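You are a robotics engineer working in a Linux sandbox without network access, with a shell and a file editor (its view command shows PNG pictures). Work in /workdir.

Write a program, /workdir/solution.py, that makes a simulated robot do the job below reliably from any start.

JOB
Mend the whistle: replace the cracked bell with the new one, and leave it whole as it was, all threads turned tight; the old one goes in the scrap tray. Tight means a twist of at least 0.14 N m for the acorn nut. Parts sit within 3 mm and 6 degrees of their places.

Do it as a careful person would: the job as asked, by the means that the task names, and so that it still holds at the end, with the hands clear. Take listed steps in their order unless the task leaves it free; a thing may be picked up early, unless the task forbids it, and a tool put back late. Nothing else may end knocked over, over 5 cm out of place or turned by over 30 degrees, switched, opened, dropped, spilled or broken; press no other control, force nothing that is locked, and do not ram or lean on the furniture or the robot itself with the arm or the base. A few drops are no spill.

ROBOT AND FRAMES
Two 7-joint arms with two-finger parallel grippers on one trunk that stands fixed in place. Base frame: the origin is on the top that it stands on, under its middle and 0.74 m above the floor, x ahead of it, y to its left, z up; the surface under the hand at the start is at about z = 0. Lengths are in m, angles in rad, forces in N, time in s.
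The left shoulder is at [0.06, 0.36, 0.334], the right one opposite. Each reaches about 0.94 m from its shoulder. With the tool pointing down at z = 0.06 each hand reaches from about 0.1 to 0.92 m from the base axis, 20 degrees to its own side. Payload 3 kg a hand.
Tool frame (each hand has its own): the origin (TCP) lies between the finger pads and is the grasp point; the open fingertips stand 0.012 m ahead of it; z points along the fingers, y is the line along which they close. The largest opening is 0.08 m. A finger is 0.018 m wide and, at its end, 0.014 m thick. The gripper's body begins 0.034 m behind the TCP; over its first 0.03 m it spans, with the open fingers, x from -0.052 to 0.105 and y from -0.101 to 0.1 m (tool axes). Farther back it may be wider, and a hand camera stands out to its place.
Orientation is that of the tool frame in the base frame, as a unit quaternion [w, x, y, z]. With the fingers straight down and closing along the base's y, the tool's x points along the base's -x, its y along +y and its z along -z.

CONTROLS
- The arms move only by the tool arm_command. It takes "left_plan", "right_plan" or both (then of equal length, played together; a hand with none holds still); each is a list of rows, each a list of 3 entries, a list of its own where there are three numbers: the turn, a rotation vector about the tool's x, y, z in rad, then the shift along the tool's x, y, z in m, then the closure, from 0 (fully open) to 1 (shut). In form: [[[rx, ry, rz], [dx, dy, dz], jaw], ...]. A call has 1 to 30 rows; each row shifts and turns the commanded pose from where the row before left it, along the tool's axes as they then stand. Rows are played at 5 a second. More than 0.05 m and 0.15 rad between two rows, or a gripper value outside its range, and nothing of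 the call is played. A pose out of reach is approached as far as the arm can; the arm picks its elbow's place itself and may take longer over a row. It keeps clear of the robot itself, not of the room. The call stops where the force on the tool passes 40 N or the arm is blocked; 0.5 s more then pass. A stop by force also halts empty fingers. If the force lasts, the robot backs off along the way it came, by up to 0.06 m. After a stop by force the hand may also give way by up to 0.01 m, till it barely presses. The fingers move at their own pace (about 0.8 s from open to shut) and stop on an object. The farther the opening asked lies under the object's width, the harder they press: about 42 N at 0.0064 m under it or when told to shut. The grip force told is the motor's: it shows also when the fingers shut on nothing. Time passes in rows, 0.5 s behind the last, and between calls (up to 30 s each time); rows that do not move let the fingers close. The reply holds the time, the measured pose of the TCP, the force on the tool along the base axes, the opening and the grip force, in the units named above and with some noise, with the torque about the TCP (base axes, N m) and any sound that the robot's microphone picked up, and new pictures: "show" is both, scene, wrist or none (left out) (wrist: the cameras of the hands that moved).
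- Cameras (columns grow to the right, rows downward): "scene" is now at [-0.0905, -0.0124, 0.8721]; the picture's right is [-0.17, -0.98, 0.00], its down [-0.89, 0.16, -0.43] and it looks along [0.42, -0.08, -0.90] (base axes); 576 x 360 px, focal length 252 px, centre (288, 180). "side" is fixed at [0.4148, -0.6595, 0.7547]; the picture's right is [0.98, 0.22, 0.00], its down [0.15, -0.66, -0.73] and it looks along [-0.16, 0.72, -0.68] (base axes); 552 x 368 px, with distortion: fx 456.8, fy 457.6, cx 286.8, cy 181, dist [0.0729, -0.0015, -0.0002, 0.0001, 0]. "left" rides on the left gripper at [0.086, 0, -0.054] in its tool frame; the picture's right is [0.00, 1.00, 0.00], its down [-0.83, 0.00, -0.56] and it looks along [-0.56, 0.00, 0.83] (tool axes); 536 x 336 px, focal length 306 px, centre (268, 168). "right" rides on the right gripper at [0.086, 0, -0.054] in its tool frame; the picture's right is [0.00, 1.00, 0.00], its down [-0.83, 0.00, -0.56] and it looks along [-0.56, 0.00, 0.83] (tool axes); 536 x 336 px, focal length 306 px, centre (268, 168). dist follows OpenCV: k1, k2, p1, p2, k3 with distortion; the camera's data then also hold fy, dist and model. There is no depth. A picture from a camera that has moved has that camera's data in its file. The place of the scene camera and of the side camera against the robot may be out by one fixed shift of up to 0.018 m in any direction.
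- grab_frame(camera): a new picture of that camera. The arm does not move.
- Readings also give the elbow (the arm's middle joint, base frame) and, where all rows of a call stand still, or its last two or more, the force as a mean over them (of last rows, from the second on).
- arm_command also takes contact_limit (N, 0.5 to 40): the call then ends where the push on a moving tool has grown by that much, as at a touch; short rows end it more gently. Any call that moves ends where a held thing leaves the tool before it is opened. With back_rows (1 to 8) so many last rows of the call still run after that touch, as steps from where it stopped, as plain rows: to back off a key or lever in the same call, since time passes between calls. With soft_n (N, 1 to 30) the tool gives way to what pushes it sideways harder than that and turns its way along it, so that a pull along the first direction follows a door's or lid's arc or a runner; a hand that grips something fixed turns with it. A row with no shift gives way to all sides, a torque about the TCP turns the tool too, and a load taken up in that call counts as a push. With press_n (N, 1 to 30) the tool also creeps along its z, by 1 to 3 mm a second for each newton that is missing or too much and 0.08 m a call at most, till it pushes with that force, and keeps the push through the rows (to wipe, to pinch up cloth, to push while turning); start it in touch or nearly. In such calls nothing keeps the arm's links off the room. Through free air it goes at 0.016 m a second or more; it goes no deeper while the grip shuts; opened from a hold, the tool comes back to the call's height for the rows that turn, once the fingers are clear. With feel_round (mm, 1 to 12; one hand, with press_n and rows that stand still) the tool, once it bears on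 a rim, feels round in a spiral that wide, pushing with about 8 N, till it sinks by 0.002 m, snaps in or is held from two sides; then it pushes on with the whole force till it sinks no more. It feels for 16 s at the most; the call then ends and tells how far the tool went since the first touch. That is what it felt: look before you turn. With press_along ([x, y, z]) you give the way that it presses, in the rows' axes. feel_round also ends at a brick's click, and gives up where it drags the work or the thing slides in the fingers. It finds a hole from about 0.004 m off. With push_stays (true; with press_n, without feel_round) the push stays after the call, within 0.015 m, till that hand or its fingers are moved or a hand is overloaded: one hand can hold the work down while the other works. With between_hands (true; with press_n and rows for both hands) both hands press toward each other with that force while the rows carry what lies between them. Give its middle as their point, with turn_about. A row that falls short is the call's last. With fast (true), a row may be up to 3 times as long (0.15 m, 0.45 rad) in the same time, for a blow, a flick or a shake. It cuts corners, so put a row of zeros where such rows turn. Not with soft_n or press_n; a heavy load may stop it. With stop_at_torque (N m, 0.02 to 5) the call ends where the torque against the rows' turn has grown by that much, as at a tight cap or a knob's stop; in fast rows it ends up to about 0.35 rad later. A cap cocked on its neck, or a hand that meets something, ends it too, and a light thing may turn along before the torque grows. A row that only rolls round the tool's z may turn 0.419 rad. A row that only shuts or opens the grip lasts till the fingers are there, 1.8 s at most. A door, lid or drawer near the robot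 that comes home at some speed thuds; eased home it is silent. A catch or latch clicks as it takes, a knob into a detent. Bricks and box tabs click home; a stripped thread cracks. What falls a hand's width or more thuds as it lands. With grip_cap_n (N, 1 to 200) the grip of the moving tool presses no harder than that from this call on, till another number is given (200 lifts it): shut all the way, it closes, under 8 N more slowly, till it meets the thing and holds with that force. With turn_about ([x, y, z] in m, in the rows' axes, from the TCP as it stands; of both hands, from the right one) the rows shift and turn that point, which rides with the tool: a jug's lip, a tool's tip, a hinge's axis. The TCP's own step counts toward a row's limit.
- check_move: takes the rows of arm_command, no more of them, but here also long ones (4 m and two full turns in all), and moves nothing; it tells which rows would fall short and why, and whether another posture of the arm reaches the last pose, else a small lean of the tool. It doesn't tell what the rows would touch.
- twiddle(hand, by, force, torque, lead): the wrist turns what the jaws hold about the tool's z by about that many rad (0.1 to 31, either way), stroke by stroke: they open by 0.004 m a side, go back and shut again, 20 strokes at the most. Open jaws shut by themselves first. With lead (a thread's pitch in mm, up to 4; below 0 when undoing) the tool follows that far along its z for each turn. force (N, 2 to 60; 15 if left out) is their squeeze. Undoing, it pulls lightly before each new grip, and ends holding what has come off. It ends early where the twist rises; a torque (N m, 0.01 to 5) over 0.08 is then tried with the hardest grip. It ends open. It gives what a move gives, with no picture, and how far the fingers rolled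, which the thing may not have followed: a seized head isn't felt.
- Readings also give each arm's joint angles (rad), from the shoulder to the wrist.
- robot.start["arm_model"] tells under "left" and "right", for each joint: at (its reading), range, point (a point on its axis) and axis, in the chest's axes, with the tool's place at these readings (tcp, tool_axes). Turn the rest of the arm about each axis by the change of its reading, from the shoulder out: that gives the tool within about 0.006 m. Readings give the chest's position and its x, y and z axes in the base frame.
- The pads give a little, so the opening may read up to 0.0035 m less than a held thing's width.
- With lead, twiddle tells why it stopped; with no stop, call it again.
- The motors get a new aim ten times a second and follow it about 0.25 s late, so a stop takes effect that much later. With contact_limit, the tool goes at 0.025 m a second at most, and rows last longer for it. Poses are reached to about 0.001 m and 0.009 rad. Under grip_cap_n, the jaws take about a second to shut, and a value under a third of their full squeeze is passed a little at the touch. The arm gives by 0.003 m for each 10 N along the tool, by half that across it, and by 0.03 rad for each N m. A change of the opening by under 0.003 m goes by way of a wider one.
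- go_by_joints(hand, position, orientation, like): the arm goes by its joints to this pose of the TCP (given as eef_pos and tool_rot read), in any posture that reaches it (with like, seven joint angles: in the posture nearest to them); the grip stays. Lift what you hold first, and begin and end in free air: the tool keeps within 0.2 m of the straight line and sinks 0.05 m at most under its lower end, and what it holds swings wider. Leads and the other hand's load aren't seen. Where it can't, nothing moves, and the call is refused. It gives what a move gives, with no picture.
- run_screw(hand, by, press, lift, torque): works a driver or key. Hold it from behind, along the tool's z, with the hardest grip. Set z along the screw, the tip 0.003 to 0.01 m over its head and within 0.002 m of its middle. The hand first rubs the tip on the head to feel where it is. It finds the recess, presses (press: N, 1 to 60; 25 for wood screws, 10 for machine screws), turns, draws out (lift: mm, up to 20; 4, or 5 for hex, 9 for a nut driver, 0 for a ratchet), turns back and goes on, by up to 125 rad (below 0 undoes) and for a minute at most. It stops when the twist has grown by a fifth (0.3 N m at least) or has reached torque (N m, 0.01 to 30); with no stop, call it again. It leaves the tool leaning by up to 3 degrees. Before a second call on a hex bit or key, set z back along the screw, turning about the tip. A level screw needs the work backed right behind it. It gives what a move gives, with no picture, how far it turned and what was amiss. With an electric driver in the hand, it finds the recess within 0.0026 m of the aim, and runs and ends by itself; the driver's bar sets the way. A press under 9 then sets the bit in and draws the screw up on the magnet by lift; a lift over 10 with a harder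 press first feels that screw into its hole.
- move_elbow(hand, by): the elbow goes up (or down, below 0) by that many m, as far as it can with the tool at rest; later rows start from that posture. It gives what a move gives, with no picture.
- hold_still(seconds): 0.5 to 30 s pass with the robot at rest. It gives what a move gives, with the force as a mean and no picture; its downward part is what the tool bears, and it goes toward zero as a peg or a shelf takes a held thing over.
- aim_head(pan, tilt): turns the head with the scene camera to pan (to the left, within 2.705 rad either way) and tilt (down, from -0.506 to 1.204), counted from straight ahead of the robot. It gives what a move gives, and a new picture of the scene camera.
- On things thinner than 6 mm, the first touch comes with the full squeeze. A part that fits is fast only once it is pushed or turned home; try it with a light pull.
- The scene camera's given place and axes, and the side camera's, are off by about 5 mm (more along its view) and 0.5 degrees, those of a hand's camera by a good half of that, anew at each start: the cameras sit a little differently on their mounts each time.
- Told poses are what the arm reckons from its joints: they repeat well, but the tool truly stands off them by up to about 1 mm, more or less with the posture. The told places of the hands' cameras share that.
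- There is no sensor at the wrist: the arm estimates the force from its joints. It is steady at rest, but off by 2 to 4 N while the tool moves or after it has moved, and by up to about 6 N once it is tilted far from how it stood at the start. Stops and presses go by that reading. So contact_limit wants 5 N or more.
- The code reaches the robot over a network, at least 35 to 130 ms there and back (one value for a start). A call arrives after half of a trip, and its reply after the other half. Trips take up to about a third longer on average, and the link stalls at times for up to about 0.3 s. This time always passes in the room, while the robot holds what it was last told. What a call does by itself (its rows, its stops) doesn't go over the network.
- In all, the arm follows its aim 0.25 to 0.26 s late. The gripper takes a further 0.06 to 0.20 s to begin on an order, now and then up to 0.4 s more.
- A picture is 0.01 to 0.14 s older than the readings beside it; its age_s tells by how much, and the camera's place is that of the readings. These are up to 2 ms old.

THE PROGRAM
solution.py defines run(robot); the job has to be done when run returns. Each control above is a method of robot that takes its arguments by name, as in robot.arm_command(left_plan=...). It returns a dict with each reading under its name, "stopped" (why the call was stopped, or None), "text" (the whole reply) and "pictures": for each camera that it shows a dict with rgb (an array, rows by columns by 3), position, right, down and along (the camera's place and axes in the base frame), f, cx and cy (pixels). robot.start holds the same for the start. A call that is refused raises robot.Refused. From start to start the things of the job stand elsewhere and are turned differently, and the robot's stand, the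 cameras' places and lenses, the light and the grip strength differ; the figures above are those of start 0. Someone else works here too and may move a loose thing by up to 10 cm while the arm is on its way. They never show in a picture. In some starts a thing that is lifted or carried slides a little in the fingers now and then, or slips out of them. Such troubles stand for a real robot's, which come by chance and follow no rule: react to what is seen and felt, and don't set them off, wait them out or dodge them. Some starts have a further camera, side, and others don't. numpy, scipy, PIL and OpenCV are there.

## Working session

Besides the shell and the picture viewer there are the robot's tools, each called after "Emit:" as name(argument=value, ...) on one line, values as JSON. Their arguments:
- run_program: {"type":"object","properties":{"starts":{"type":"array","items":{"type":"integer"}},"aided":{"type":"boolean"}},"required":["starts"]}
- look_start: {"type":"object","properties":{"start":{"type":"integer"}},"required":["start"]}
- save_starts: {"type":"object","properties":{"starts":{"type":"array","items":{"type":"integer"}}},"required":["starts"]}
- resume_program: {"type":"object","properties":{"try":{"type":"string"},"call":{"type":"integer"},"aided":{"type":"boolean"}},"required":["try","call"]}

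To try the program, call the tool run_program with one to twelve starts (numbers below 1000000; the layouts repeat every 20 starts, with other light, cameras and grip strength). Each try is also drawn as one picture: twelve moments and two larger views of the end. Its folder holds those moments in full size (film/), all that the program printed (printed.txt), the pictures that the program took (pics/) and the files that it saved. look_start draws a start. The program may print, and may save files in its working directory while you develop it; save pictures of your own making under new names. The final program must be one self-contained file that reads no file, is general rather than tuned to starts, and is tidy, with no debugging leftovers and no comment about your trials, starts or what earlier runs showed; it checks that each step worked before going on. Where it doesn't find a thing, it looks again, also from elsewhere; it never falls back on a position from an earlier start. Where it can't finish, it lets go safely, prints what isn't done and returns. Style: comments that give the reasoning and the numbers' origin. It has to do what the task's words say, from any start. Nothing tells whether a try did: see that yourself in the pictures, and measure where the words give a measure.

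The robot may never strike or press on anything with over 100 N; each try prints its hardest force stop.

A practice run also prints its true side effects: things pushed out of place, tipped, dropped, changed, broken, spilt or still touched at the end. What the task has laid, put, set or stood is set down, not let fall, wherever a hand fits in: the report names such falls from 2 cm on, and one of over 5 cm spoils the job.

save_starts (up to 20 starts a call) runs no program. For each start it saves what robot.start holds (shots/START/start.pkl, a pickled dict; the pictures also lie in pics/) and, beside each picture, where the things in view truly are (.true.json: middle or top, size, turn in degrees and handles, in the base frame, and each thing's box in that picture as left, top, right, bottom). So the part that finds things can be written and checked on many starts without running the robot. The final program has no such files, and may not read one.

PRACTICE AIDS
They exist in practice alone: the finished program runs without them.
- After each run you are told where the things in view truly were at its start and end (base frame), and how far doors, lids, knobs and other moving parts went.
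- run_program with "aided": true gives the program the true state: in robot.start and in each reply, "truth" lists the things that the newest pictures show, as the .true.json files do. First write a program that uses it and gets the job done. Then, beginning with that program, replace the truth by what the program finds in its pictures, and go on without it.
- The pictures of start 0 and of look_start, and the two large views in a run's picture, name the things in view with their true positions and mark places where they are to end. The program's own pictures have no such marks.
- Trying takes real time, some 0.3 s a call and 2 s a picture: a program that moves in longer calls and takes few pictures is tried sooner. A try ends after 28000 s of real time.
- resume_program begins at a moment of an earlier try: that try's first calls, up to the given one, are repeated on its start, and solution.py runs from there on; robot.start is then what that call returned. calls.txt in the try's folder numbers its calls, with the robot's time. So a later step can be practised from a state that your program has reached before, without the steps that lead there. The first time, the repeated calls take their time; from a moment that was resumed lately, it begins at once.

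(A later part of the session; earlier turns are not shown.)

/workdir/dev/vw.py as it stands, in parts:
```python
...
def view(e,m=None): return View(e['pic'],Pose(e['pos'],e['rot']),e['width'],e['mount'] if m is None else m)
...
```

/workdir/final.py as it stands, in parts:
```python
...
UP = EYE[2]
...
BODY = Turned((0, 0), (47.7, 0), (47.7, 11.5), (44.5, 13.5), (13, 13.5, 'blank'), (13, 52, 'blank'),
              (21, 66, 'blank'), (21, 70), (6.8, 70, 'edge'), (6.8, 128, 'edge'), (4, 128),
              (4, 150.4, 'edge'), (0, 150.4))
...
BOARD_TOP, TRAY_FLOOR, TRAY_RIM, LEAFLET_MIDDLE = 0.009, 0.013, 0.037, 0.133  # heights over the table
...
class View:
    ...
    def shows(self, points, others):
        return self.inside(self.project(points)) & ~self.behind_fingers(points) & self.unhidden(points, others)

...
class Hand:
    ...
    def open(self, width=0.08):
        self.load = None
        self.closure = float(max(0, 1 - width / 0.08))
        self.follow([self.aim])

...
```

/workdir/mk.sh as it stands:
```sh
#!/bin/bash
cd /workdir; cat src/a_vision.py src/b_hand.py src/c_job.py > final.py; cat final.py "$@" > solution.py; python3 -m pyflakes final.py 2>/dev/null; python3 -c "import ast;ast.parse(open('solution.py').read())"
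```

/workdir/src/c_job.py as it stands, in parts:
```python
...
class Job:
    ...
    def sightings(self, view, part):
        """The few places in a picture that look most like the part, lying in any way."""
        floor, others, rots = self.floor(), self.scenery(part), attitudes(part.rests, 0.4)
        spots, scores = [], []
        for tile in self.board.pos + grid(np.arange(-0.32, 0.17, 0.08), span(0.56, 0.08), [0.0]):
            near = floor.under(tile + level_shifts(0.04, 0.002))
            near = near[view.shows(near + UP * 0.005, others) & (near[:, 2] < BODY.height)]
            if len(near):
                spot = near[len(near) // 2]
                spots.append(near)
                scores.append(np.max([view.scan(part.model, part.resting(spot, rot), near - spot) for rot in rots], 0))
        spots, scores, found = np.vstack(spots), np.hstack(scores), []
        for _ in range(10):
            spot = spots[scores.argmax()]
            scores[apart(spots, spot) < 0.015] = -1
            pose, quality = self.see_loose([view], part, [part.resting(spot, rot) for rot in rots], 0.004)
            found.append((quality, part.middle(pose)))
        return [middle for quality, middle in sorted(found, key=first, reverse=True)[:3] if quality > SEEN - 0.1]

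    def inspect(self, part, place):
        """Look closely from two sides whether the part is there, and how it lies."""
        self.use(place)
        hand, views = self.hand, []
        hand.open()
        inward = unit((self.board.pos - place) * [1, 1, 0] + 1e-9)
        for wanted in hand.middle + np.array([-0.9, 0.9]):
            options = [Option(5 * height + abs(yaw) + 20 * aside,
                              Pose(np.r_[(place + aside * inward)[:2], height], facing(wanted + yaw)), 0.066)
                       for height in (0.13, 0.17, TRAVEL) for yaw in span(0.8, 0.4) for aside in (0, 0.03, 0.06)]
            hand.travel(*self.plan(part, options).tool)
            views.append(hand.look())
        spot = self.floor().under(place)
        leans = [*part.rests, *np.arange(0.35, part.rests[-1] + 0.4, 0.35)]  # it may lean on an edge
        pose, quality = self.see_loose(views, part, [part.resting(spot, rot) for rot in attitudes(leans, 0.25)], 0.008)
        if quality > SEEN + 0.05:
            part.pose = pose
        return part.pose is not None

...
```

```bash
cd /workdir && python3 - <<'E'
s=open('src/c_job.py').read()
s=s.replace("""        leans = [*part.rests, *np.arange(0.35, part.rests[-1] + 0.4, 0.35)]  # it may lean on an edge
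""","""        leans = [*part.rests, *np.arange(0.35, min(part.rests[-1] + 0.4, 3), 0.35)]  # it may lean on an edge
""")
s=s.replace("""            near = near[view.shows(near + UP * 0.005, others) & (near[:, 2] < BODY.height)]
""","""            near = near[view.shows(near + UP * 0.005, others) & (near[:, 2] <= TRAY_RIM)]  # not on the leaflet's slope
""")
open('src/c_job.py','w').write(s)
E
./mk.sh dev/probe.py; grep -n "TRAY_RIM)\]" final.py | awk '{print length($0)}'
```

```text
123
```

Emit:
run_program(starts=[0], aided=true)

```text
start 0: the program ran to its end; ended at 1843 s after 1161 calls; force stops 0; side effects: none; picture: runs/030_start0/film.png
truly, at the start (base frame, m): new bell middle [0.321, 0.167, 0.036], turned 61.0 degrees; lock collar middle [0.36, 0.02, 0.147], turned -90.0 degrees; acorn nut middle [0.36, 0.02, 0.167], turned -90.0 degrees; cracked bell middle [0.36, 0.02, 0.116], turned -90.0 degrees; scrap tray top [0.35, -0.13, 0.013], turned 90.0 degrees; leaflet middle [0.584, -0.082, 0.133], turned -88.0 degrees; whistle body middle [0.36, 0.019, 0.085], turned -90.0 degrees; whistle board middle [0.35, 0.02, 0.005], turned -90.0 degrees
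truly, at the end (base frame, m): new bell middle [0.321, 0.167, 0.036], turned 61.0 degrees; lock collar middle [0.411, 0.23, 0.014], turned -89.0 degrees; acorn nut middle [0.476, 0.154, 0.01], turned -81.0 degrees; cracked bell middle [0.349, -0.137, 0.04], turned -112.0 degrees; scrap tray top [0.349, -0.138, 0.013], turned 93.0 degrees
Trouble: the acorn nut slipped out of the fingers.
Trouble: the acorn nut slipped out of the fingers.
Trouble: the acorn nut slipped out of the fingers.
Trouble: the acorn nut slipped out of the fingers.
Trouble: the lock collar slipped out of the fingers.
Trouble: the scrap tray is not where it was.
Trouble: the right hand has no way to handle the acorn nut there.
Trouble: the right hand has no way to handle the acorn nut there.
Trouble: the left hand has no way to handle the acorn nut there.
Trouble: the left hand has no way to handle the acorn nut there.
Trouble: the left hand has no way to handle the acorn nut there.
Trouble: the right hand has no way to handle the acorn nut there.
Trouble: the right hand has no way to handle the acorn nut there.
Not done: the new bell is not fitted; the lock collar is not fitted; the acorn nut is not fitted; the acorn nut is not tightened.
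```

```bash
cd /workdir && grep -v "sightings" runs/030_start0/dbg.txt | cut -c1-170 | head -150
```

```text
0 survey 
11    fit #0 find_whistle whistle body q 0.66 [359.7  19.2  84.2] err [-0.3  0.2 -0.8] tilt 0/0
11 calibrate right
17    fit #1 see_whistle whistle body q 0.74 [361.1  19.1  84.2] err [ 1.1  0.1 -0.8] tilt 0/0
34    fit #4 calibrate whistle body q 0.76 [359.6  18.4  84.2] err [-0.4 -0.6 -0.8] tilt 0/0
39    fit #5 see_frame whistle board q 0.89 [349.3  19.7   9. ] err [-0.7 -0.3  4. ] tilt 0/0
39    fit #5 see_frame scrap tray q 0.70 [ 349.4 -127.5   37. ] err [-0.6  2.5 14. ] tilt 0/0
39    fit #5 see_frame leaflet q 0.76 [585.1 -87.3 133. ] err [ 1.1 -5.3 -0. ] tilt 0/0
39 find new bell right
47 inspect new bell right
62   plan inspect cost 0.7 [321.1 166.2 130. ] yaw -6 lean -0 
70   plan inspect cost 0.7 [321.1 166.2 130. ] yaw 97 lean -0 
81    fit #8 inspect new bell q 0.86 [320.7 166.4  36. ] err [-0.3 -0.6 -0. ] tilt 0/0
81   -> True [0.2, 1.5, 0.1]
81 put_away acorn nut right
81 pick_from_stem acorn nut right
81 check_stem acorn nut right
90    fit #9 see_whistle whistle body q 0.76 [359.5  18.6  84.2] err [-0.5 -0.4 -0.8] tilt 0/0
90    fit #9 see_on_stem acorn nut q 0.91 [359.5  19.6 167.1] err [-0.5 -0.4  0.1] tilt 0/0
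96 unscrew right
96 wind_back right
100    fit #10 see_whistle whistle body q 0.73 [359.5  18.4  84.2] err [-0.5 -0.6 -0.8] tilt 0/0
100    fit #10 see_nut acorn nut q 0.82 [359.5  19.5 167.1] err [-0.5 -0.5  0.1] tilt 0/0
101   rise -0.18 rel 0.0 body 0.0 [-0.1  0. ]
101 take acorn nut right
103    fit #11 see_resting_load acorn nut q 0.71 [359.4  19.4 167.1] err [-0.6 -0.6  0.1] tilt 0/0
103   hold [ 0.1 -0.9 13.2] 0.0209 41.8
107 wind_back right
113    fit #12 see_whistle whistle body q 0.75 [358.8  18.3  84.2] err [-0.2 -0.7 -0.8] tilt 0/0
113    fit #12 see_nut acorn nut q 0.91 [358.9  19.4 167.5] err [-0.1 -0.6 -0.5] tilt 0/0
115   rise 0.24 rel 166.0 body 1.0 [-0.8 -0.2]
115 take acorn nut right
117    fit #13 see_resting_load acorn nut q 0.74 [359.1  19.1 167.5] err [ 0.1 -0.9 -0.5] tilt 0/0
117   hold [ 0.4 -0.7 13.2] 0.0206 41.8
121 wind_back right
126    fit #14 see_whistle whistle body q 0.75 [358.6  18.   84.2] err [-0.4 -1.  -0.8] tilt 0/0
126    fit #14 see_nut acorn nut q 0.92 [358.8  19.1 168.2] err [-0.2 -0.9  0.2] tilt 0/0
128   rise 0.88 rel -21.0 body 1.0 [-1.  -0.5]
128 take acorn nut right
130    fit #15 see_resting_load acorn nut q 0.70 [359.   19.  168.2] err [-0.  -1.   0.2] tilt 0/0
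130   hold [ 0.  -0.7 13. ] 0.0206 42.0
135 wind_back right
140    fit #16 see_whistle whistle body q 0.75 [358.7  18.3  84.2] err [-0.3 -0.7 -0.8] tilt 0/0
140    fit #16 see_nut acorn nut q 0.91 [358.8  19.3 168.8] err [-0.2 -0.7 -0.2] tilt 0/0
141   rise 1.46 rel 150.0 body 1.0 [-0.8 -0.2]
141 take acorn nut right
143    fit #17 see_resting_load acorn nut q 0.72 [359.2  19.  168.8] err [ 0.2 -1.  -0.2] tilt 0/0
143   hold [ 0.1 -0.6 13.3] 0.0209 42.3
147 wind_back right
152    fit #18 see_whistle whistle body q 0.75 [359.   18.1  84.2] err [-0.  -0.9 -0.8] tilt 0/0
152    fit #18 see_nut acorn nut q 0.92 [359.1  19.1 169.4] err [ 0.1 -0.9  0.4] tilt 0/0
154   rise 2.10 rel -37.0 body 1.0 [-0.5 -0.4]
154 take acorn nut right
156    fit #19 see_resting_load acorn nut q 0.82 [358.9  18.9 169.4] err [-0.1 -1.1  0.4] tilt 0/0
156   hold [-0.4 -0.9 13.3] 0.0211 42.5
161 wind_back right
165    fit #20 see_whistle whistle body q 0.75 [359.   18.1  84.2] err [ 0.  -0.9 -0.8] tilt 0/0
165    fit #20 see_nut acorn nut q 0.90 [359.1  19.  170.1] err [ 0.1 -1.   0.1] tilt 0/0
168   rise 2.85 rel 135.0 body 1.0 [-0.5 -0.4]
168 take acorn nut right
170    fit #21 see_resting_load acorn nut q 0.79 [359.   19.5 170.2] err [ 0.  -0.5  0.2] tilt 0/0
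170   hold [-0.2 -0.4 13.5] 0.0211 42.5
174 wind_back right
179    fit #22 see_whistle whistle body q 0.77 [359.   18.3  84.2] err [-0.  -0.7 -0.8] tilt 0/0
179    fit #22 see_nut acorn nut q 0.91 [359.   19.2 170.7] err [-0.  -0.8  0.7] tilt 0/0
181   rise 3.43 rel -53.0 body 1.0 [-0.5 -0.1]
181 take acorn nut right
183    fit #23 see_resting_load acorn nut q 0.70 [358.8  19.4 170.7] err [-0.2 -0.6  0.7] tilt 0/0
183   hold [ 1.1 -0.7 12.9] 0.0207 42.2
187 wind_back right
192    fit #24 see_whistle whistle body q 0.76 [358.9  18.   84.2] err [-0.1 -1.  -0.8] tilt 0/0
192    fit #24 see_nut acorn nut q 0.91 [358.9  18.9 171.3] err [-0.1 -1.1  0.3] tilt 0/0
194   rise 4.02 rel 119.0 body 1.0 [-0.6 -0.4]
194 take acorn nut right
196    fit #25 see_resting_load acorn nut q 0.70 [358.8  19.  171.3] err [-0.2 -1.   0.3] tilt 0/0
196   hold [ 0.  -0.8 14. ] 0.0206 42.1
201 wind_back right
206    fit #26 see_whistle whistle body q 0.73 [358.8  18.   84.2] err [-0.2 -1.  -0.8] tilt 0/0
206    fit #26 see_nut acorn nut q 0.90 [358.7  18.8 171.9] err [-0.3 -1.2 -0.1] tilt 0/0
208   rise 4.62 rel -69.0 body 1.0 [-0.7 -0.4]
208 take acorn nut right
210    fit #27 see_resting_load acorn nut q 0.80 [359.   19.  171.9] err [ 0.  -1.  -0.1] tilt 0/0
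210   hold [-0.3 -0.4 12.1] 0.0206 42.3
215 wind_back right
220    fit #28 see_whistle whistle body q 0.75 [358.9  18.1  84.2] err [-0.1 -0.9 -0.8] tilt 0/0
220    fit #28 see_nut acorn nut q 0.89 [358.8  18.9 172.4] err [-0.2 -1.1  0.4] tilt 0/0
223   rise 5.11 rel 103.0 body 1.0 [-0.6 -0.3]
223 take acorn nut right
225    fit #29 see_resting_load acorn nut q 0.78 [359.1  18.6 172.4] err [ 0.1 -1.4  0.4] tilt 0/0
225   hold [-1.2 -0.8 13.6] 0.0209 42.0
229 wind_back right
235    fit #30 see_whistle whistle body q 0.76 [358.6  18.3  84.2] err [-0.4 -0.7 -0.8] tilt 0/0
235    fit #30 see_nut acorn nut q 0.89 [358.6  19.3 173.3] err [-0.4 -0.7  0.3] tilt 0/0
237   rise 6.01 rel -85.0 body 1.0 [-1.  -0.1]
237 take acorn nut right
239    fit #31 see_resting_load acorn nut q 0.73 [358.5  19.4 173.3] err [-0.5 -0.6  0.3] tilt 0/0
239   hold [ 0.6 -0.6 13.3] 0.0211 42.4
239 comes_free right
242   -> False [0.2, 1.0, -2.6]
243 comes_free right
246   -> False [1.8, 0.7, -2.7]
247 comes_free right
249   -> False [0.4, -0.1, -2.7]
250 comes_free right
252   -> False [1.5, 0.6, -2.5]
253 comes_free right
256   -> False [-0.6, 1.1, -0.7]
257 comes_free right
260   -> False [-0.6, 1.0, -2.0]
262 wind_back right
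267    fit #32 see_whistle whistle body q 0.71 [358.7  17.9  84.2] err [-0.3 -1.1 -0.8] tilt 0/0
267    fit #32 see_nut acorn nut q 0.90 [358.8  18.9 173.9] err [-0.2 -1.1  0.9] tilt 0/0
269   rise 6.56 rel 87.0 body 1.0 [-0.8 -0.5]
269 take acorn nut right
271    fit #33 see_resting_load acorn nut q 0.76 [358.7  19.1 173.9] err [-0.3 -0.9  0.9] tilt 0/0
271   hold [ 0.4 -0.6 12.7] 0.0211 41.5
271 comes_free right
275   -> False [-0.7, -3.0, 0.1]
276 comes_free right
279   -> False [-1.6, -3.0, -0.8]
280 comes_free right
283   -> False [0.3, 0.2, -2.6]
284 comes_free right
286   -> False [0.9, 1.8, -1.8]
287 comes_free right
290   -> False [-1.4, 0.8, -0.4]
291 comes_free right
295   -> False [-1.8, -1.4, -1.0]
296 wind_back right
302    fit #34 see_whistle whistle body q 0.73 [359.4  17.2  84.2] err [-0.6 -0.8 -0.8] tilt 0/0
302    fit #34 see_nut acorn nut q 0.92 [359.3  18.1 174.5] err [-0.7 -0.9  0.5] tilt 0/0
303   rise 7.17 rel -102.0 body 0.0 [-0.1 -1.2]
303 take acorn nut right
305    fit #35 see_resting_load acorn nut q 0.74 [359.4  18.  174.5] err [-0.6 -1.   0.5] tilt 0/0
305   hold [-0.2 -0.8 13.2] 0.0207 41.9
305 comes_free right
308   -> False [0.9, 1.6, -2.8]
309 comes_free right
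312   -> False [0.2, 1.2, -3.9]
313 comes_free right
318   -> True [0.1, 1.5, -2.4]
319 set_down right
319   plan set_down cost 0.8 [423.8 140.3  22.2] yaw 23 lean 0 0.0
320   ! set_down the acorn nut slipped out of the fingers
320   ! put_away the acorn nut slipped out of the fingers
320 recover right
326 find acorn nut right
326 check_stem acorn nut right
330    fit #36 see_whistle whistle body q 0.79 [359.3  17.2  84.2] err [-0.7 -0.8 -0.8] tilt 0/0
330    fit #36 see_on_stem acorn nut q 0.29 [359.4  18.3 164.7] err [ 93.4  31.3 145.7] tilt 0/104
```

View /workdir/runs/030_start0/film.png

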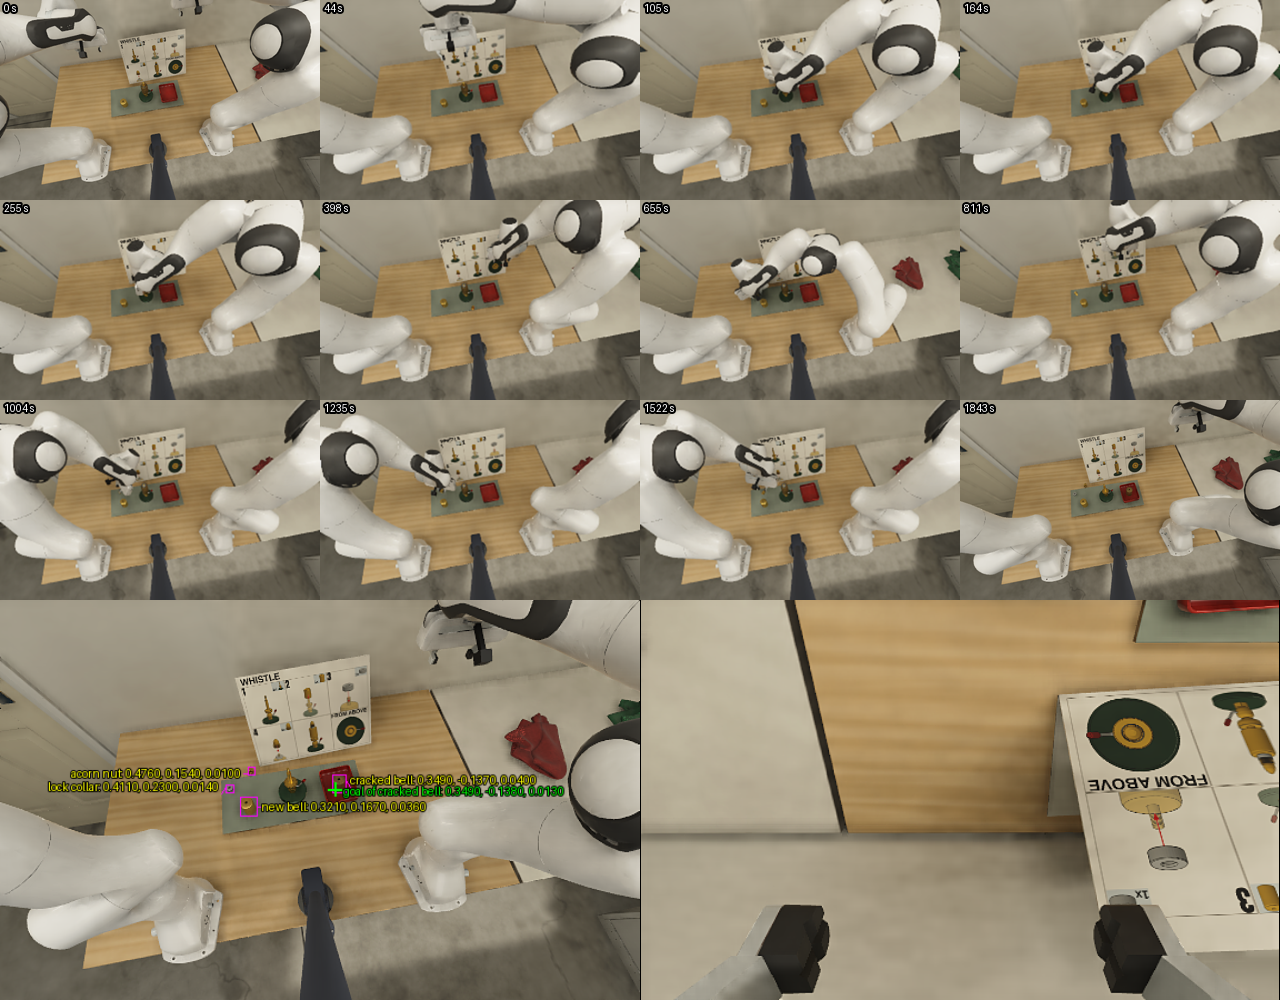

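```bash
cd /workdir && grep -v "sightings" runs/030_start0/dbg.txt | cut -c1-150 | sed -n '150,330p'; grep -n "" runs/030_start0/calls.txt | sed -n '255,275p' | cut -c1-200
```

```text
330    fit #36 see_on_stem acorn nut q 0.29 [359.4  18.3 164.7] err [ 93.4  31.3 145.7] tilt 0/104
330    fit #36 see_on_stem acorn nut q 0.36 [356.5  13.7 167.6] err [ 90.5  26.7 148.6] tilt 28/104
337 inspect acorn nut right
346   plan inspect cost 0.7 [512.4 -85.3 130. ] yaw -6 lean -0 
354   plan inspect cost 1.2 [512.4 -85.3 170. ] yaw 97 lean -0 
363    stop [512.9 -85.  180.5] stopped in row 3 (right hand): the force on the tool changed [] F [0.6, 1.3, -2.1]
364    fit #39 inspect acorn nut q 0.42 [510.2 -83.9  43. ] err [244.2 -70.9  24. ] tilt 80/104
364   -> False [-0.5, 1.3, 0.8]
364 inspect acorn nut right
366   plan inspect cost 0.7 [ 497.  -103.1  130. ] yaw -6 lean -0 
377   plan inspect cost 0.9 [ 497.  -103.1  170. ] yaw 97 lean -0 
386    fit #41 inspect acorn nut q 0.37 [ 503.1 -109.4   35.9] err [237.1 -96.4  16.9] tilt 60/104
386   -> False [0.6, 1.9, -0.8]
386 inspect acorn nut right
388   plan inspect cost 0.7 [ 519.9 -255.4  130. ] yaw -6 lean -0 
398   plan inspect cost 1.2 [ 519.9 -255.4  170. ] yaw 97 lean -0 
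408    fit #43 inspect acorn nut q 0.31 [ 520.2 -254.5   46.5] err [ 254.2 -241.5   27.5] tilt 80/104
408   -> False [-0.1, 0.0, 0.8]
416 inspect acorn nut right
426   plan inspect cost 0.7 [502.6 -70.  130. ] yaw -6 lean -0 
435   plan inspect cost 0.9 [502.6 -70.  170. ] yaw 97 lean -0 
445    fit #46 inspect acorn nut q 0.37 [503.  -77.7  36.9] err [237.  -64.7  17.9] tilt 60/104
445   -> False [1.4, 1.3, -1.0]
445 inspect acorn nut right
446   plan inspect cost 0.7 [264.8 -13.7 130. ] yaw -6 lean -0 
457   plan inspect cost 0.9 [264.8 -13.7 170. ] yaw 97 lean -0 
466    fit #48 inspect acorn nut q 0.89 [265.6 -13.4  18.8] err [-0.4 -0.4 -0.2] tilt 105/104
466   -> True [0.6, 2.0, -0.4]
466 put_away acorn nut right
466 pick_loose acorn nut right
468   plan pick_loose cost 5.5 [263.9 -12.9  23.5] yaw -18 lean 11 
475    fit #49 measure acorn nut q 0.90 [265.9 -13.4  18.1] err [-0.1 -0.4 -0.9] tilt 106/104
475   plan pick_loose cost 5.5 [264.2 -12.9  23.5] yaw -17 lean 11 
486    fit #50 measure acorn nut q 0.83 [266.2 -13.6  18. ] err [ 0.2 -0.6 -1. ] tilt 105/104
490    fit #51 measure acorn nut q 0.80 [266.3 -13.7  17.8] err [ 0.3 -0.7 -1.2] tilt 106/104
493 take acorn nut right
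495   hold [12.3  0.  -1.8] 0.0213 19.6
496 set_down right
496   plan set_down cost 5.7 [397.4 213.6  24.8] yaw 160 lean 27 1.5707963267948966
515    fit #52 see_load acorn nut q 0.44 [392.7 214.6  51.6] err [-0.3  0.6 -0.4] tilt 90/89
515    fit #52 see_load acorn nut q 0.92 [391.8 214.9  47.5] err [-1.2  0.9 -4.5] tilt 105/89
518 let_go right
519 has_followed acorn nut right
520    fit #53 has_followed acorn nut q 0.20 [393.6 216.3  16.5] err [ 2.6  1.3 -2.5] tilt 105/104
520   -> False [1.5, 1.5, 0.1]
525    fit #54 set_down acorn nut q 0.88 [389.  215.2  17. ] err [-2.   0.2 -2. ] tilt 104/104
525 put_away acorn nut right
525 pick_loose acorn nut right
527   plan pick_loose cost 5.4 [390.7 214.7  24.1] yaw -18 lean -17 
536    fit #55 measure acorn nut q 0.91 [392.1 213.8  16.3] err [ 1.1 -1.2 -2.7] tilt 105/104
536   plan pick_loose cost 5.5 [393.8 213.3  24.1] yaw -18 lean -17 
548    fit #56 measure acorn nut q 0.88 [391.4 214.2  17.6] err [ 0.4 -0.8 -1.4] tilt 103/104
552    fit #57 measure acorn nut q 0.86 [390.6 214.4  18.8] err [-0.4 -0.6 -0.2] tilt 102/104
555 take acorn nut right
557   hold [-13.8  -0.   -1.4] 0.0211 19.3
558 set_down right
558   plan set_down cost 5.1 [396.4 215.6  25.4] yaw 23 lean -29 1.5707963267948966
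573    fit #58 see_load acorn nut q 0.80 [394.1 214.8  50.3] err [-0.9 -0.2  0.3] tilt 90/91
573    fit #58 see_load acorn nut q 0.79 [394.1 214.9  50.2] err [-0.9 -0.1  0.2] tilt 91/91
576    stop [396.2 216.1  25.3] stopped in row 9 (right hand): the force on the tool changed [] F [1.8, 2.0, -0.1]
576 let_go right
577 has_followed acorn nut right
578    fit #59 has_followed acorn nut q 0.41 [393.5 214.9  18.3] err [ 1.5  0.9 -0.7] tilt 90/104
578   -> False [2.1, 2.7, -0.6]
582    fit #60 set_down acorn nut q 0.68 [391.5 213.5  17.8] err [-0.5 -0.5 -1.2] tilt 93/104
582 put_away acorn nut right
582 pick_loose acorn nut right
584   plan pick_loose cost 4.6 [393.1 214.2  23.5] yaw 23 lean -11 
589    fit #61 measure acorn nut q 0.65 [392.6 213.7  17.7] err [ 0.6 -0.3 -1.3] tilt 94/104
589   plan pick_loose cost 4.6 [394.3 214.4  23.5] yaw 23 lean -11 
601    fit #62 measure acorn nut q 0.84 [392.  213.6  18.1] err [ 0.  -0.4 -0.9] tilt 97/104
605    fit #63 measure acorn nut q 0.82 [391.6 213.3  18.8] err [-0.4 -0.7 -0.2] tilt 101/104
608 take acorn nut right
609   hold [-12.4   0.   -1.3] 0.0211 20.2
610 set_down right
610   plan set_down cost 5.2 [397.1 215.9  24.5] yaw 23 lean -23 1.5707963267948966
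623    fit #64 see_load acorn nut q 0.59 [394.6 213.8  50.9] err [-0.4 -0.2  0.9] tilt 90/93
623    fit #64 see_load acorn nut q 0.60 [394.4 213.9  48.8] err [-0.6 -0.1 -1.2] tilt 82/93
626    stop [398.1 215.7  23.9] stopped in row 9 (right hand): the force on the tool changed [] F [1.4, 0.8, 0.8]
626 let_go right
627 has_followed acorn nut right
628    fit #65 has_followed acorn nut q 0.45 [394.  214.   20.3] err [-0.   0.   1.3] tilt 89/104
628   -> False [0.7, 1.6, -0.2]
632    fit #66 set_down acorn nut q 0.67 [393.2 213.5  18.8] err [-0.8 -0.5 -0.2] tilt 92/104
632 put_away acorn nut right
632 pick_loose acorn nut right
634   plan pick_loose cost 4.6 [394.8 214.2  23.5] yaw 23 lean -11 
638    fit #67 measure acorn nut q 0.69 [394.2 213.6  18.5] err [ 0.2 -0.4 -0.5] tilt 93/104
638   plan pick_loose cost 4.6 [395.8 214.3  23.5] yaw 23 lean -11 
651    fit #68 measure acorn nut q 0.86 [393.3 213.6  18.6] err [-0.7 -0.4 -0.4] tilt 97/104
655    fit #69 measure acorn nut q 0.82 [392.9 213.5  19. ] err [-1.1 -0.5  0. ] tilt 101/104
657 take acorn nut right
659   hold [-13.7   0.   -0.9] 0.0211 19.5
660 set_down right
660   plan set_down cost 5.1 [396.1 215.5  24.5] yaw 23 lean -23 1.5707963267948966
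673    fit #70 see_load acorn nut q 0.67 [393.7 214.5  50.3] err [-0.3 -0.5  1.3] tilt 90/92
673    fit #70 see_load acorn nut q 0.74 [393.7 214.5  49.7] err [-0.3 -0.5  0.7] tilt 91/92
676    stop [396.  215.5  24.7] stopped in row 9 (right hand): the force on the tool changed [] F [0.7, 0.8, 2.9]
676 let_go right
678 has_followed acorn nut right
678    fit #71 has_followed acorn nut q 0.44 [392.7 214.   21.2] err [-0.3  0.   2.2] tilt 87/104
678   -> False [1.2, 1.6, 0.9]
683    fit #72 set_down acorn nut q 0.67 [391.9 213.7  19. ] err [-1.1 -0.3  0. ] tilt 91/104
683 put_away acorn nut right
683 pick_loose acorn nut right
685   plan pick_loose cost 4.5 [393.5 214.4  23.5] yaw 23 lean -11 
690    fit #73 measure acorn nut q 0.66 [392.4 213.8  19.1] err [-0.6 -0.2  0.1] tilt 90/104
690   plan pick_loose cost 4.5 [394.1 214.5  23.5] yaw 23 lean -11 
702    fit #74 measure acorn nut q 0.83 [391.9 213.5  19.1] err [-1.1 -0.5  0.1] tilt 95/104
706    fit #75 measure acorn nut q 0.79 [392.1 213.7  18.7] err [-0.9 -0.3 -0.3] tilt 100/104
709 take acorn nut right
710   hold [-13.4   0.   -0.6] 0.0211 21.1
712 set_down right
712   plan set_down cost 5.1 [396.4 215.6  24.5] yaw 23 lean -22 1.5707963267948966
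724    fit #76 see_load acorn nut q 0.66 [394.5 214.1  50.1] err [-0.5  0.1  0.1] tilt 90/94
724    fit #76 see_load acorn nut q 0.70 [394.6 214.2  49.8] err [-0.4  0.2 -0.2] tilt 92/94
728    stop [396.4 215.2  24.1] stopped in row 9 (right hand): the force on the tool changed [] F [0.6, 2.9, 0.2]
728 let_go right
729 has_followed acorn nut right
730    fit #77 has_followed acorn nut q 0.50 [394.  214.3  18.1] err [ 1.   1.3 -0.9] tilt 89/104
730   -> False [1.3, 3.0, 0.1]
734    fit #78 set_down acorn nut q 0.73 [391.7 213.   17.9] err [-1.3  0.  -1.1] tilt 93/104
734 put_away acorn nut right
734 pick_loose acorn nut right
736   plan pick_loose cost 4.6 [393.4 213.7  23.5] yaw 23 lean -11 
741    fit #79 measure acorn nut q 0.62 [392.5 213.1  17.5] err [-0.5  0.1 -1.5] tilt 93/104
741   plan pick_loose cost 4.6 [394.2 213.8  23.5] yaw 23 lean -11 
753    fit #80 measure acorn nut q 0.85 [392.2 213.   18.1] err [-0.8  0.  -0.9] tilt 97/104
757    fit #81 measure acorn nut q 0.89 [391.8 212.8  18.9] err [-1.2 -0.2 -0.1] tilt 101/104
759 take acorn nut right
761   hold [-12.9   0.   -0.7] 0.0211 19.6
762 set_down right
762   plan set_down cost 5.2 [396.9 215.8  24.5] yaw 23 lean -23 1.5707963267948966
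764    stop [393.8 214.   55.2] stopped in row 1 (right hand): the held thing left the tool; [] F [1.3, 1.5, -0.2]
764   ! set_down the acorn nut slipped out of the fingers
764   ! put_away the acorn nut slipped out of the fingers
764 recover right
773 find acorn nut right
777 inspect acorn nut right
787   plan inspect cost 0.7 [503.3 -70.3 130. ] yaw -6 lean -0 
796   plan inspect cost 0.9 [503.3 -70.3 170. ] yaw 97 lean -0 
805    fit #84 inspect acorn nut q 0.40 [502.5 -74.2  36.9] err [  95.5 -292.2   17.9] tilt 42/104
805   -> False [1.3, 1.0, -1.3]
805 inspect acorn nut right
806   plan inspect cost 0.7 [ 500.4 -102.2  130. ] yaw -6 lean -0 
817   plan inspect cost 0.9 [ 500.4 -102.2  170. ] yaw 97 lean -0 
826    fit #86 inspect acorn nut q 0.39 [ 503.8 -109.1   35.6] err [  96.8 -327.1   16.6] tilt 59/104
826   -> False [0.1, 1.9, -0.2]
826 inspect acorn nut right
828   plan inspect cost 0.7 [406.3 218.6 130. ] yaw -6 lean -0 
838   plan inspect cost 0.7 [406.3 218.6 130. ] yaw 97 lean -0 
849    fit #88 inspect acorn nut q 0.91 [406.3 217.3  18.7] err [-0.7 -0.7 -0.3] tilt 104/104
849   -> True [0.9, 0.4, -1.8]
849 put_away acorn nut right
849 pick_loose acorn nut right
851   plan pick_loose cost 5.7 [407.9 218.1  22.8] yaw 25 lean -6 
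857    fit #89 measure acorn nut q 0.95 [406.5 217.3  18.1] err [-0.5 -0.7 -0.9] tilt 105/104
857   plan pick_loose cost 5.8 [408.1 218.1  22.8] yaw 25 lean -6 
868    fit #90 measure acorn nut q 0.95 [406.2 217.4  18.3] err [-0.8 -0.6 -0.7] tilt 103/104
872    fit #91 measure acorn nut q 0.87 [405.7 217.2  19. ] err [-1.3 -0.8 -0. ] tilt 102/104
873 take acorn nut right
875   hold [-12.7  -0.   -0.7] 0.0211 20.1
876 set_down right
876   plan set_down cost 5.3 [412.  169.7  24.2] yaw -0 lean -18 1.5707963267948966
889    stop [411.8 170.1  79.5] stopped in row 7 (right hand): the held thing left the tool; [] F [1.0, 0.9, 0.4]
889   ! set_down the acorn nut slipped out of the fingers
889   ! put_away the acorn nut slipped out of the fingers
889 recover right
898 find acorn nut right
902 inspect acorn nut right
911   plan inspect cost 0.7 [514.5 -88.7 130. ] yaw -6 lean -0 
919   plan inspect cost 1.2 [514.5 -88.7 170. ] yaw 97 lean -0 
929    fit #94 inspect acorn nut q 0.40 [513.6 -86.1  46.5] err [  94.6 -271.1   27.5] tilt 80/104
929   -> False [-0.5, 3.4, 0.5]
929 inspect acorn nut right
938 calibrate left
947    fit #95 see_whistle whistle body q 0.81 [355.9  20.4  84.2] err [-4.1  2.4 -0.8] tilt 0/0
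963    fit #98 calibrate whistle body q 0.82 [359.3  19.2  84.2] err [-0.7  1.2 -0.8] tilt 0/0
964   plan inspect cost 0.7 [418.5 185.6 130. ] yaw -97 lean -0 
974   plan inspect cost 0.7 [418.5 185.6 130. ] yaw 6 lean -0 
985    fit #100 inspect acorn nut q 0.88 [417.9 186.   19.1] err [-1.1  1.   0.1] tilt 105/104
255:255 320.5 s arm_command
256:256 321.7 s arm_command
257:257 325.3 s hold_still
258:258 326.1 s arm_command
259:259 327.3 s arm_command
260:260 328.5 s arm_command
261:261 329.5 s arm_command
262:262 330.3 s arm_command
263:263 332.5 s check_move
264:264 333.5 s arm_command
265:265 335.3 s arm_command
266:266 336.1 s arm_command
267:267 336.8 s arm_command
268:268 345.9 s arm_command
269:269 346.1 s check_move
270:270 348.3 s arm_command
271:271 353.5 s arm_command
272:272 354.3 s arm_command
273:273 354.5 s check_move
274:274 355.9 s arm_command
275:275 359.1 s arm_command
```

```bash
cd /workdir && grep -v "sightings\|plan inspect\|measure\|see_load\|-> " runs/030_start0/dbg.txt | cut -c1-150 | awk '$1>985' | head -120
```

```text
988   plan pick_loose cost 4.7 [417.2 187.6  25. ] yaw -68 lean -34 
993   plan pick_loose cost 4.7 [417.5 186.9  25. ] yaw -68 lean -34 
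1011 take acorn nut left
1013   hold [8.8 0.  9.5] 0.0214 19.4
1014 set_down left
1014   plan set_down cost 5.1 [406.  171.1  25.9] yaw -23 lean -20 1.5707963267948966
1032    stop [407.  170.   26.5] stopped in row 9 (left hand): the force on the tool changed  [] F [-1.5, 0.2, 0.5]
1032 let_go left
1034 has_followed acorn nut left
1034    fit #105 has_followed acorn nut q 0.44 [410.2 168.2  20.4] err [-2.8  2.2  1.4] tilt 91/104
1039    fit #106 set_down acorn nut q 0.88 [412.7 167.2  17.9] err [-0.3  1.2 -1.1] tilt 101/104
1039 put_away acorn nut left
1039 pick_loose acorn nut left
1040   plan pick_loose cost 3.7 [411.  167.8  24.8] yaw -19 lean -29 
1045   plan pick_loose cost 3.8 [411.1 167.7  24.8] yaw -18 lean -29 
1065 take acorn nut left
1066   hold [10.   0.   8.7] 0.0213 18.9
1068 set_down left
1068   plan set_down cost 5.1 [406.4 170.9  25.8] yaw -23 lean -15 1.5707963267948966
1085    stop [407.1 171.2  24.3] stopped in row 9 (left hand): the force on the tool changed  [] F [-0.1, -0.4, -0.4]
1085 let_go left
1087 has_followed acorn nut left
1088    fit #111 has_followed acorn nut q 0.45 [410.4 170.1  19.6] err [-2.6  2.1  0.6] tilt 93/104
1092    fit #112 set_down acorn nut q 0.89 [412.5 169.1  17.4] err [-0.5  1.1 -1.6] tilt 102/104
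1092 put_away acorn nut left
1092 pick_loose acorn nut left
1093   plan pick_loose cost 3.7 [410.9 169.7  24.8] yaw -23 lean -29 
1098   plan pick_loose cost 3.8 [410.7 169.3  24.8] yaw -23 lean -29 
1116 take acorn nut left
1117   hold [10.3  0.   8.5] 0.0211 20.1
1119 set_down left
1119   plan set_down cost 5.1 [406.6 170.8  25.5] yaw -23 lean -15 1.5707963267948966
1136    stop [407.1 170.4  25.7] stopped in row 8 (left hand): the force on the tool changed  [] F [-1.8, 0.5, -0.7]
1136 let_go left
1137 has_followed acorn nut left
1137    fit #117 has_followed acorn nut q 0.71 [412.3 168.1  18.1] err [ 0.3  1.1 -0.9] tilt 98/104
1142    fit #118 set_down acorn nut q 0.89 [412.1 168.1  17.9] err [ 0.1  1.1 -1.1] tilt 101/104
1142 put_away acorn nut left
1142 pick_loose acorn nut left
1144   plan pick_loose cost 3.7 [410.5 168.8  24.8] yaw -23 lean -29 
1148   plan pick_loose cost 3.8 [410.2 168.4  24.8] yaw -23 lean -29 
1167 take acorn nut left
1168   hold [10.1  0.   7.9] 0.0211 20.1
1170 set_down left
1170   plan set_down cost 5.1 [406.3 171.   25. ] yaw -23 lean -15 1.5707963267948966
1187    stop [406.7 171.   25.2] stopped in row 8 (left hand): the force on the tool changed  [] F [-1.8, 0.9, -1.7]
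1187 let_go left
1188 has_followed acorn nut left
1188    fit #123 has_followed acorn nut q 0.49 [409.6 169.8  20.1] err [-3.4  1.8  1.1] tilt 94/104
1193    fit #124 set_down acorn nut q 0.85 [412.3 168.6  17.9] err [-0.7  0.6 -1.1] tilt 101/104
1193 put_away acorn nut left
1193 pick_loose acorn nut left
1194   plan pick_loose cost 3.7 [410.7 169.3  24.8] yaw -22 lean -29 
1199   plan pick_loose cost 3.7 [410.8 168.9  24.8] yaw -23 lean -29 
1218 take acorn nut left
1220   hold [10.2  0.   7.9] 0.0211 20.0
1221 set_down left
1221   plan set_down cost 5.1 [406.4 170.9  25. ] yaw -23 lean -15 1.5707963267948966
1238    stop [406.6 170.9  25.3] stopped in row 8 (left hand): the force on the tool changed  [] F [-0.5, -0.1, -0.9]
1238 let_go left
1240 has_followed acorn nut left
1240    fit #129 has_followed acorn nut q 0.43 [409.6 169.9  19.6] err [-2.4  1.9  0.6] tilt 86/104
1245    fit #130 set_down acorn nut q 0.88 [412.1 168.4  17.8] err [ 0.1  0.4 -1.2] tilt 101/104
1245 put_away acorn nut left
1245 pick_loose acorn nut left
1246   plan pick_loose cost 3.7 [410.5 169.1  24.8] yaw -23 lean -29 
1251   plan pick_loose cost 3.7 [410.4 169.   24.8] yaw -23 lean -29 
1270 take acorn nut left
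1272   hold [10.4  0.   9. ] 0.0211 18.9
1273 set_down left
1273   plan set_down cost 5.1 [406.8 170.8  26. ] yaw -23 lean -15 1.5707963267948966
1290    stop [407.3 170.1  26.4] stopped in row 8 (left hand): the force on the tool changed  [] F [-1.6, -0.7, 1.1]
1290 let_go left
1291 has_followed acorn nut left
1292    fit #135 has_followed acorn nut q 0.48 [410.4 168.8  20.1] err [-2.6  2.8  1.1] tilt 92/104
1297    fit #136 set_down acorn nut q 0.78 [412.9 167.5  18.2] err [-0.1  1.5 -0.8] tilt 100/104
1297 put_away acorn nut left
1297 pick_loose acorn nut left
1298   plan pick_loose cost 3.6 [411.3 168.1  24.8] yaw -23 lean -29 
1303   plan pick_loose cost 3.7 [411.2 168.   24.8] yaw -23 lean -29 
1322 take acorn nut left
1323   hold [9.7 0.  8.2] 0.0211 18.9
1325 set_down left
1325   plan set_down cost 5.1 [406.  171.1  25.4] yaw -23 lean -14 1.5707963267948966
1342    stop [405.5 170.9  26.1] stopped in row 8 (left hand): the force on the tool changed  [] F [-1.6, -0.9, 1.1]
1342 let_go left
1343 has_followed acorn nut left
1344    fit #141 has_followed acorn nut q 0.49 [408.9 169.5  19.9] err [-2.1  2.5  0.9] tilt 93/104
1349    fit #142 set_down acorn nut q 0.83 [411.5 168.1  17.7] err [ 0.5  1.1 -1.3] tilt 101/104
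1349 put_away acorn nut left
1349 pick_loose acorn nut left
1350   plan pick_loose cost 3.7 [409.9 168.8  24.8] yaw -23 lean -29 
1355   plan pick_loose cost 3.7 [409.4 168.7  24.8] yaw -23 lean -29 
1374 take acorn nut left
1376   hold [9.4 0.  8.5] 0.0211 19.9
1377 set_down left
1377   plan set_down cost 5.1 [405.9 171.2  25.6] yaw -23 lean -15 1.5707963267948966
1394    stop [406.  171.4  26.1] stopped in row 8 (left hand): the force on the tool changed  [] F [-0.3, -0.8, 0.2]
1394 let_go left
1396 has_followed acorn nut left
1397    fit #147 has_followed acorn nut q 0.75 [412.  168.7  18.3] err [ 0.   0.7 -0.7] tilt 99/104
1402    fit #148 set_down acorn nut q 0.85 [411.6 168.9  18.2] err [-0.4  0.9 -0.8] tilt 101/104
1402 put_away acorn nut left
1402 pick_loose acorn nut left
1403   plan pick_loose cost 3.7 [409.9 169.6  24.8] yaw -23 lean -29 
1408   plan pick_loose cost 3.7 [409.9 169.4  24.8] yaw -23 lean -29 
1425 take acorn nut left
1427   hold [10.2  0.   7.9] 0.0213 19.0
1428 set_down left
1428   plan set_down cost 5.1 [406.4 170.9  25. ] yaw -23 lean -15 1.5707963267948966
1446    stop [406.  170.8  25.3] stopped in row 8 (left hand): the force on the tool changed  [] F [-2.4, -0.2, 0.5]
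1446 let_go left
1447 has_followed acorn nut left
1448    fit #153 has_followed acorn nut q 0.51 [409.2 169.7  19.9] err [-2.8  2.7  0.9] tilt 94/104
1452    fit #154 set_down acorn nut q 0.84 [411.4 168.4  17.8] err [-0.6  1.4 -1.2] tilt 101/104
1452 put_away acorn nut left
1452 pick_loose acorn nut left
1454   plan pick_loose cost 3.6 [409.8 169.1  24.8] yaw -23 lean -29 
1459   plan pick_loose cost 3.7 [409.6 168.7  24.8] yaw -23 lean -29 
1478 take acorn nut left
```

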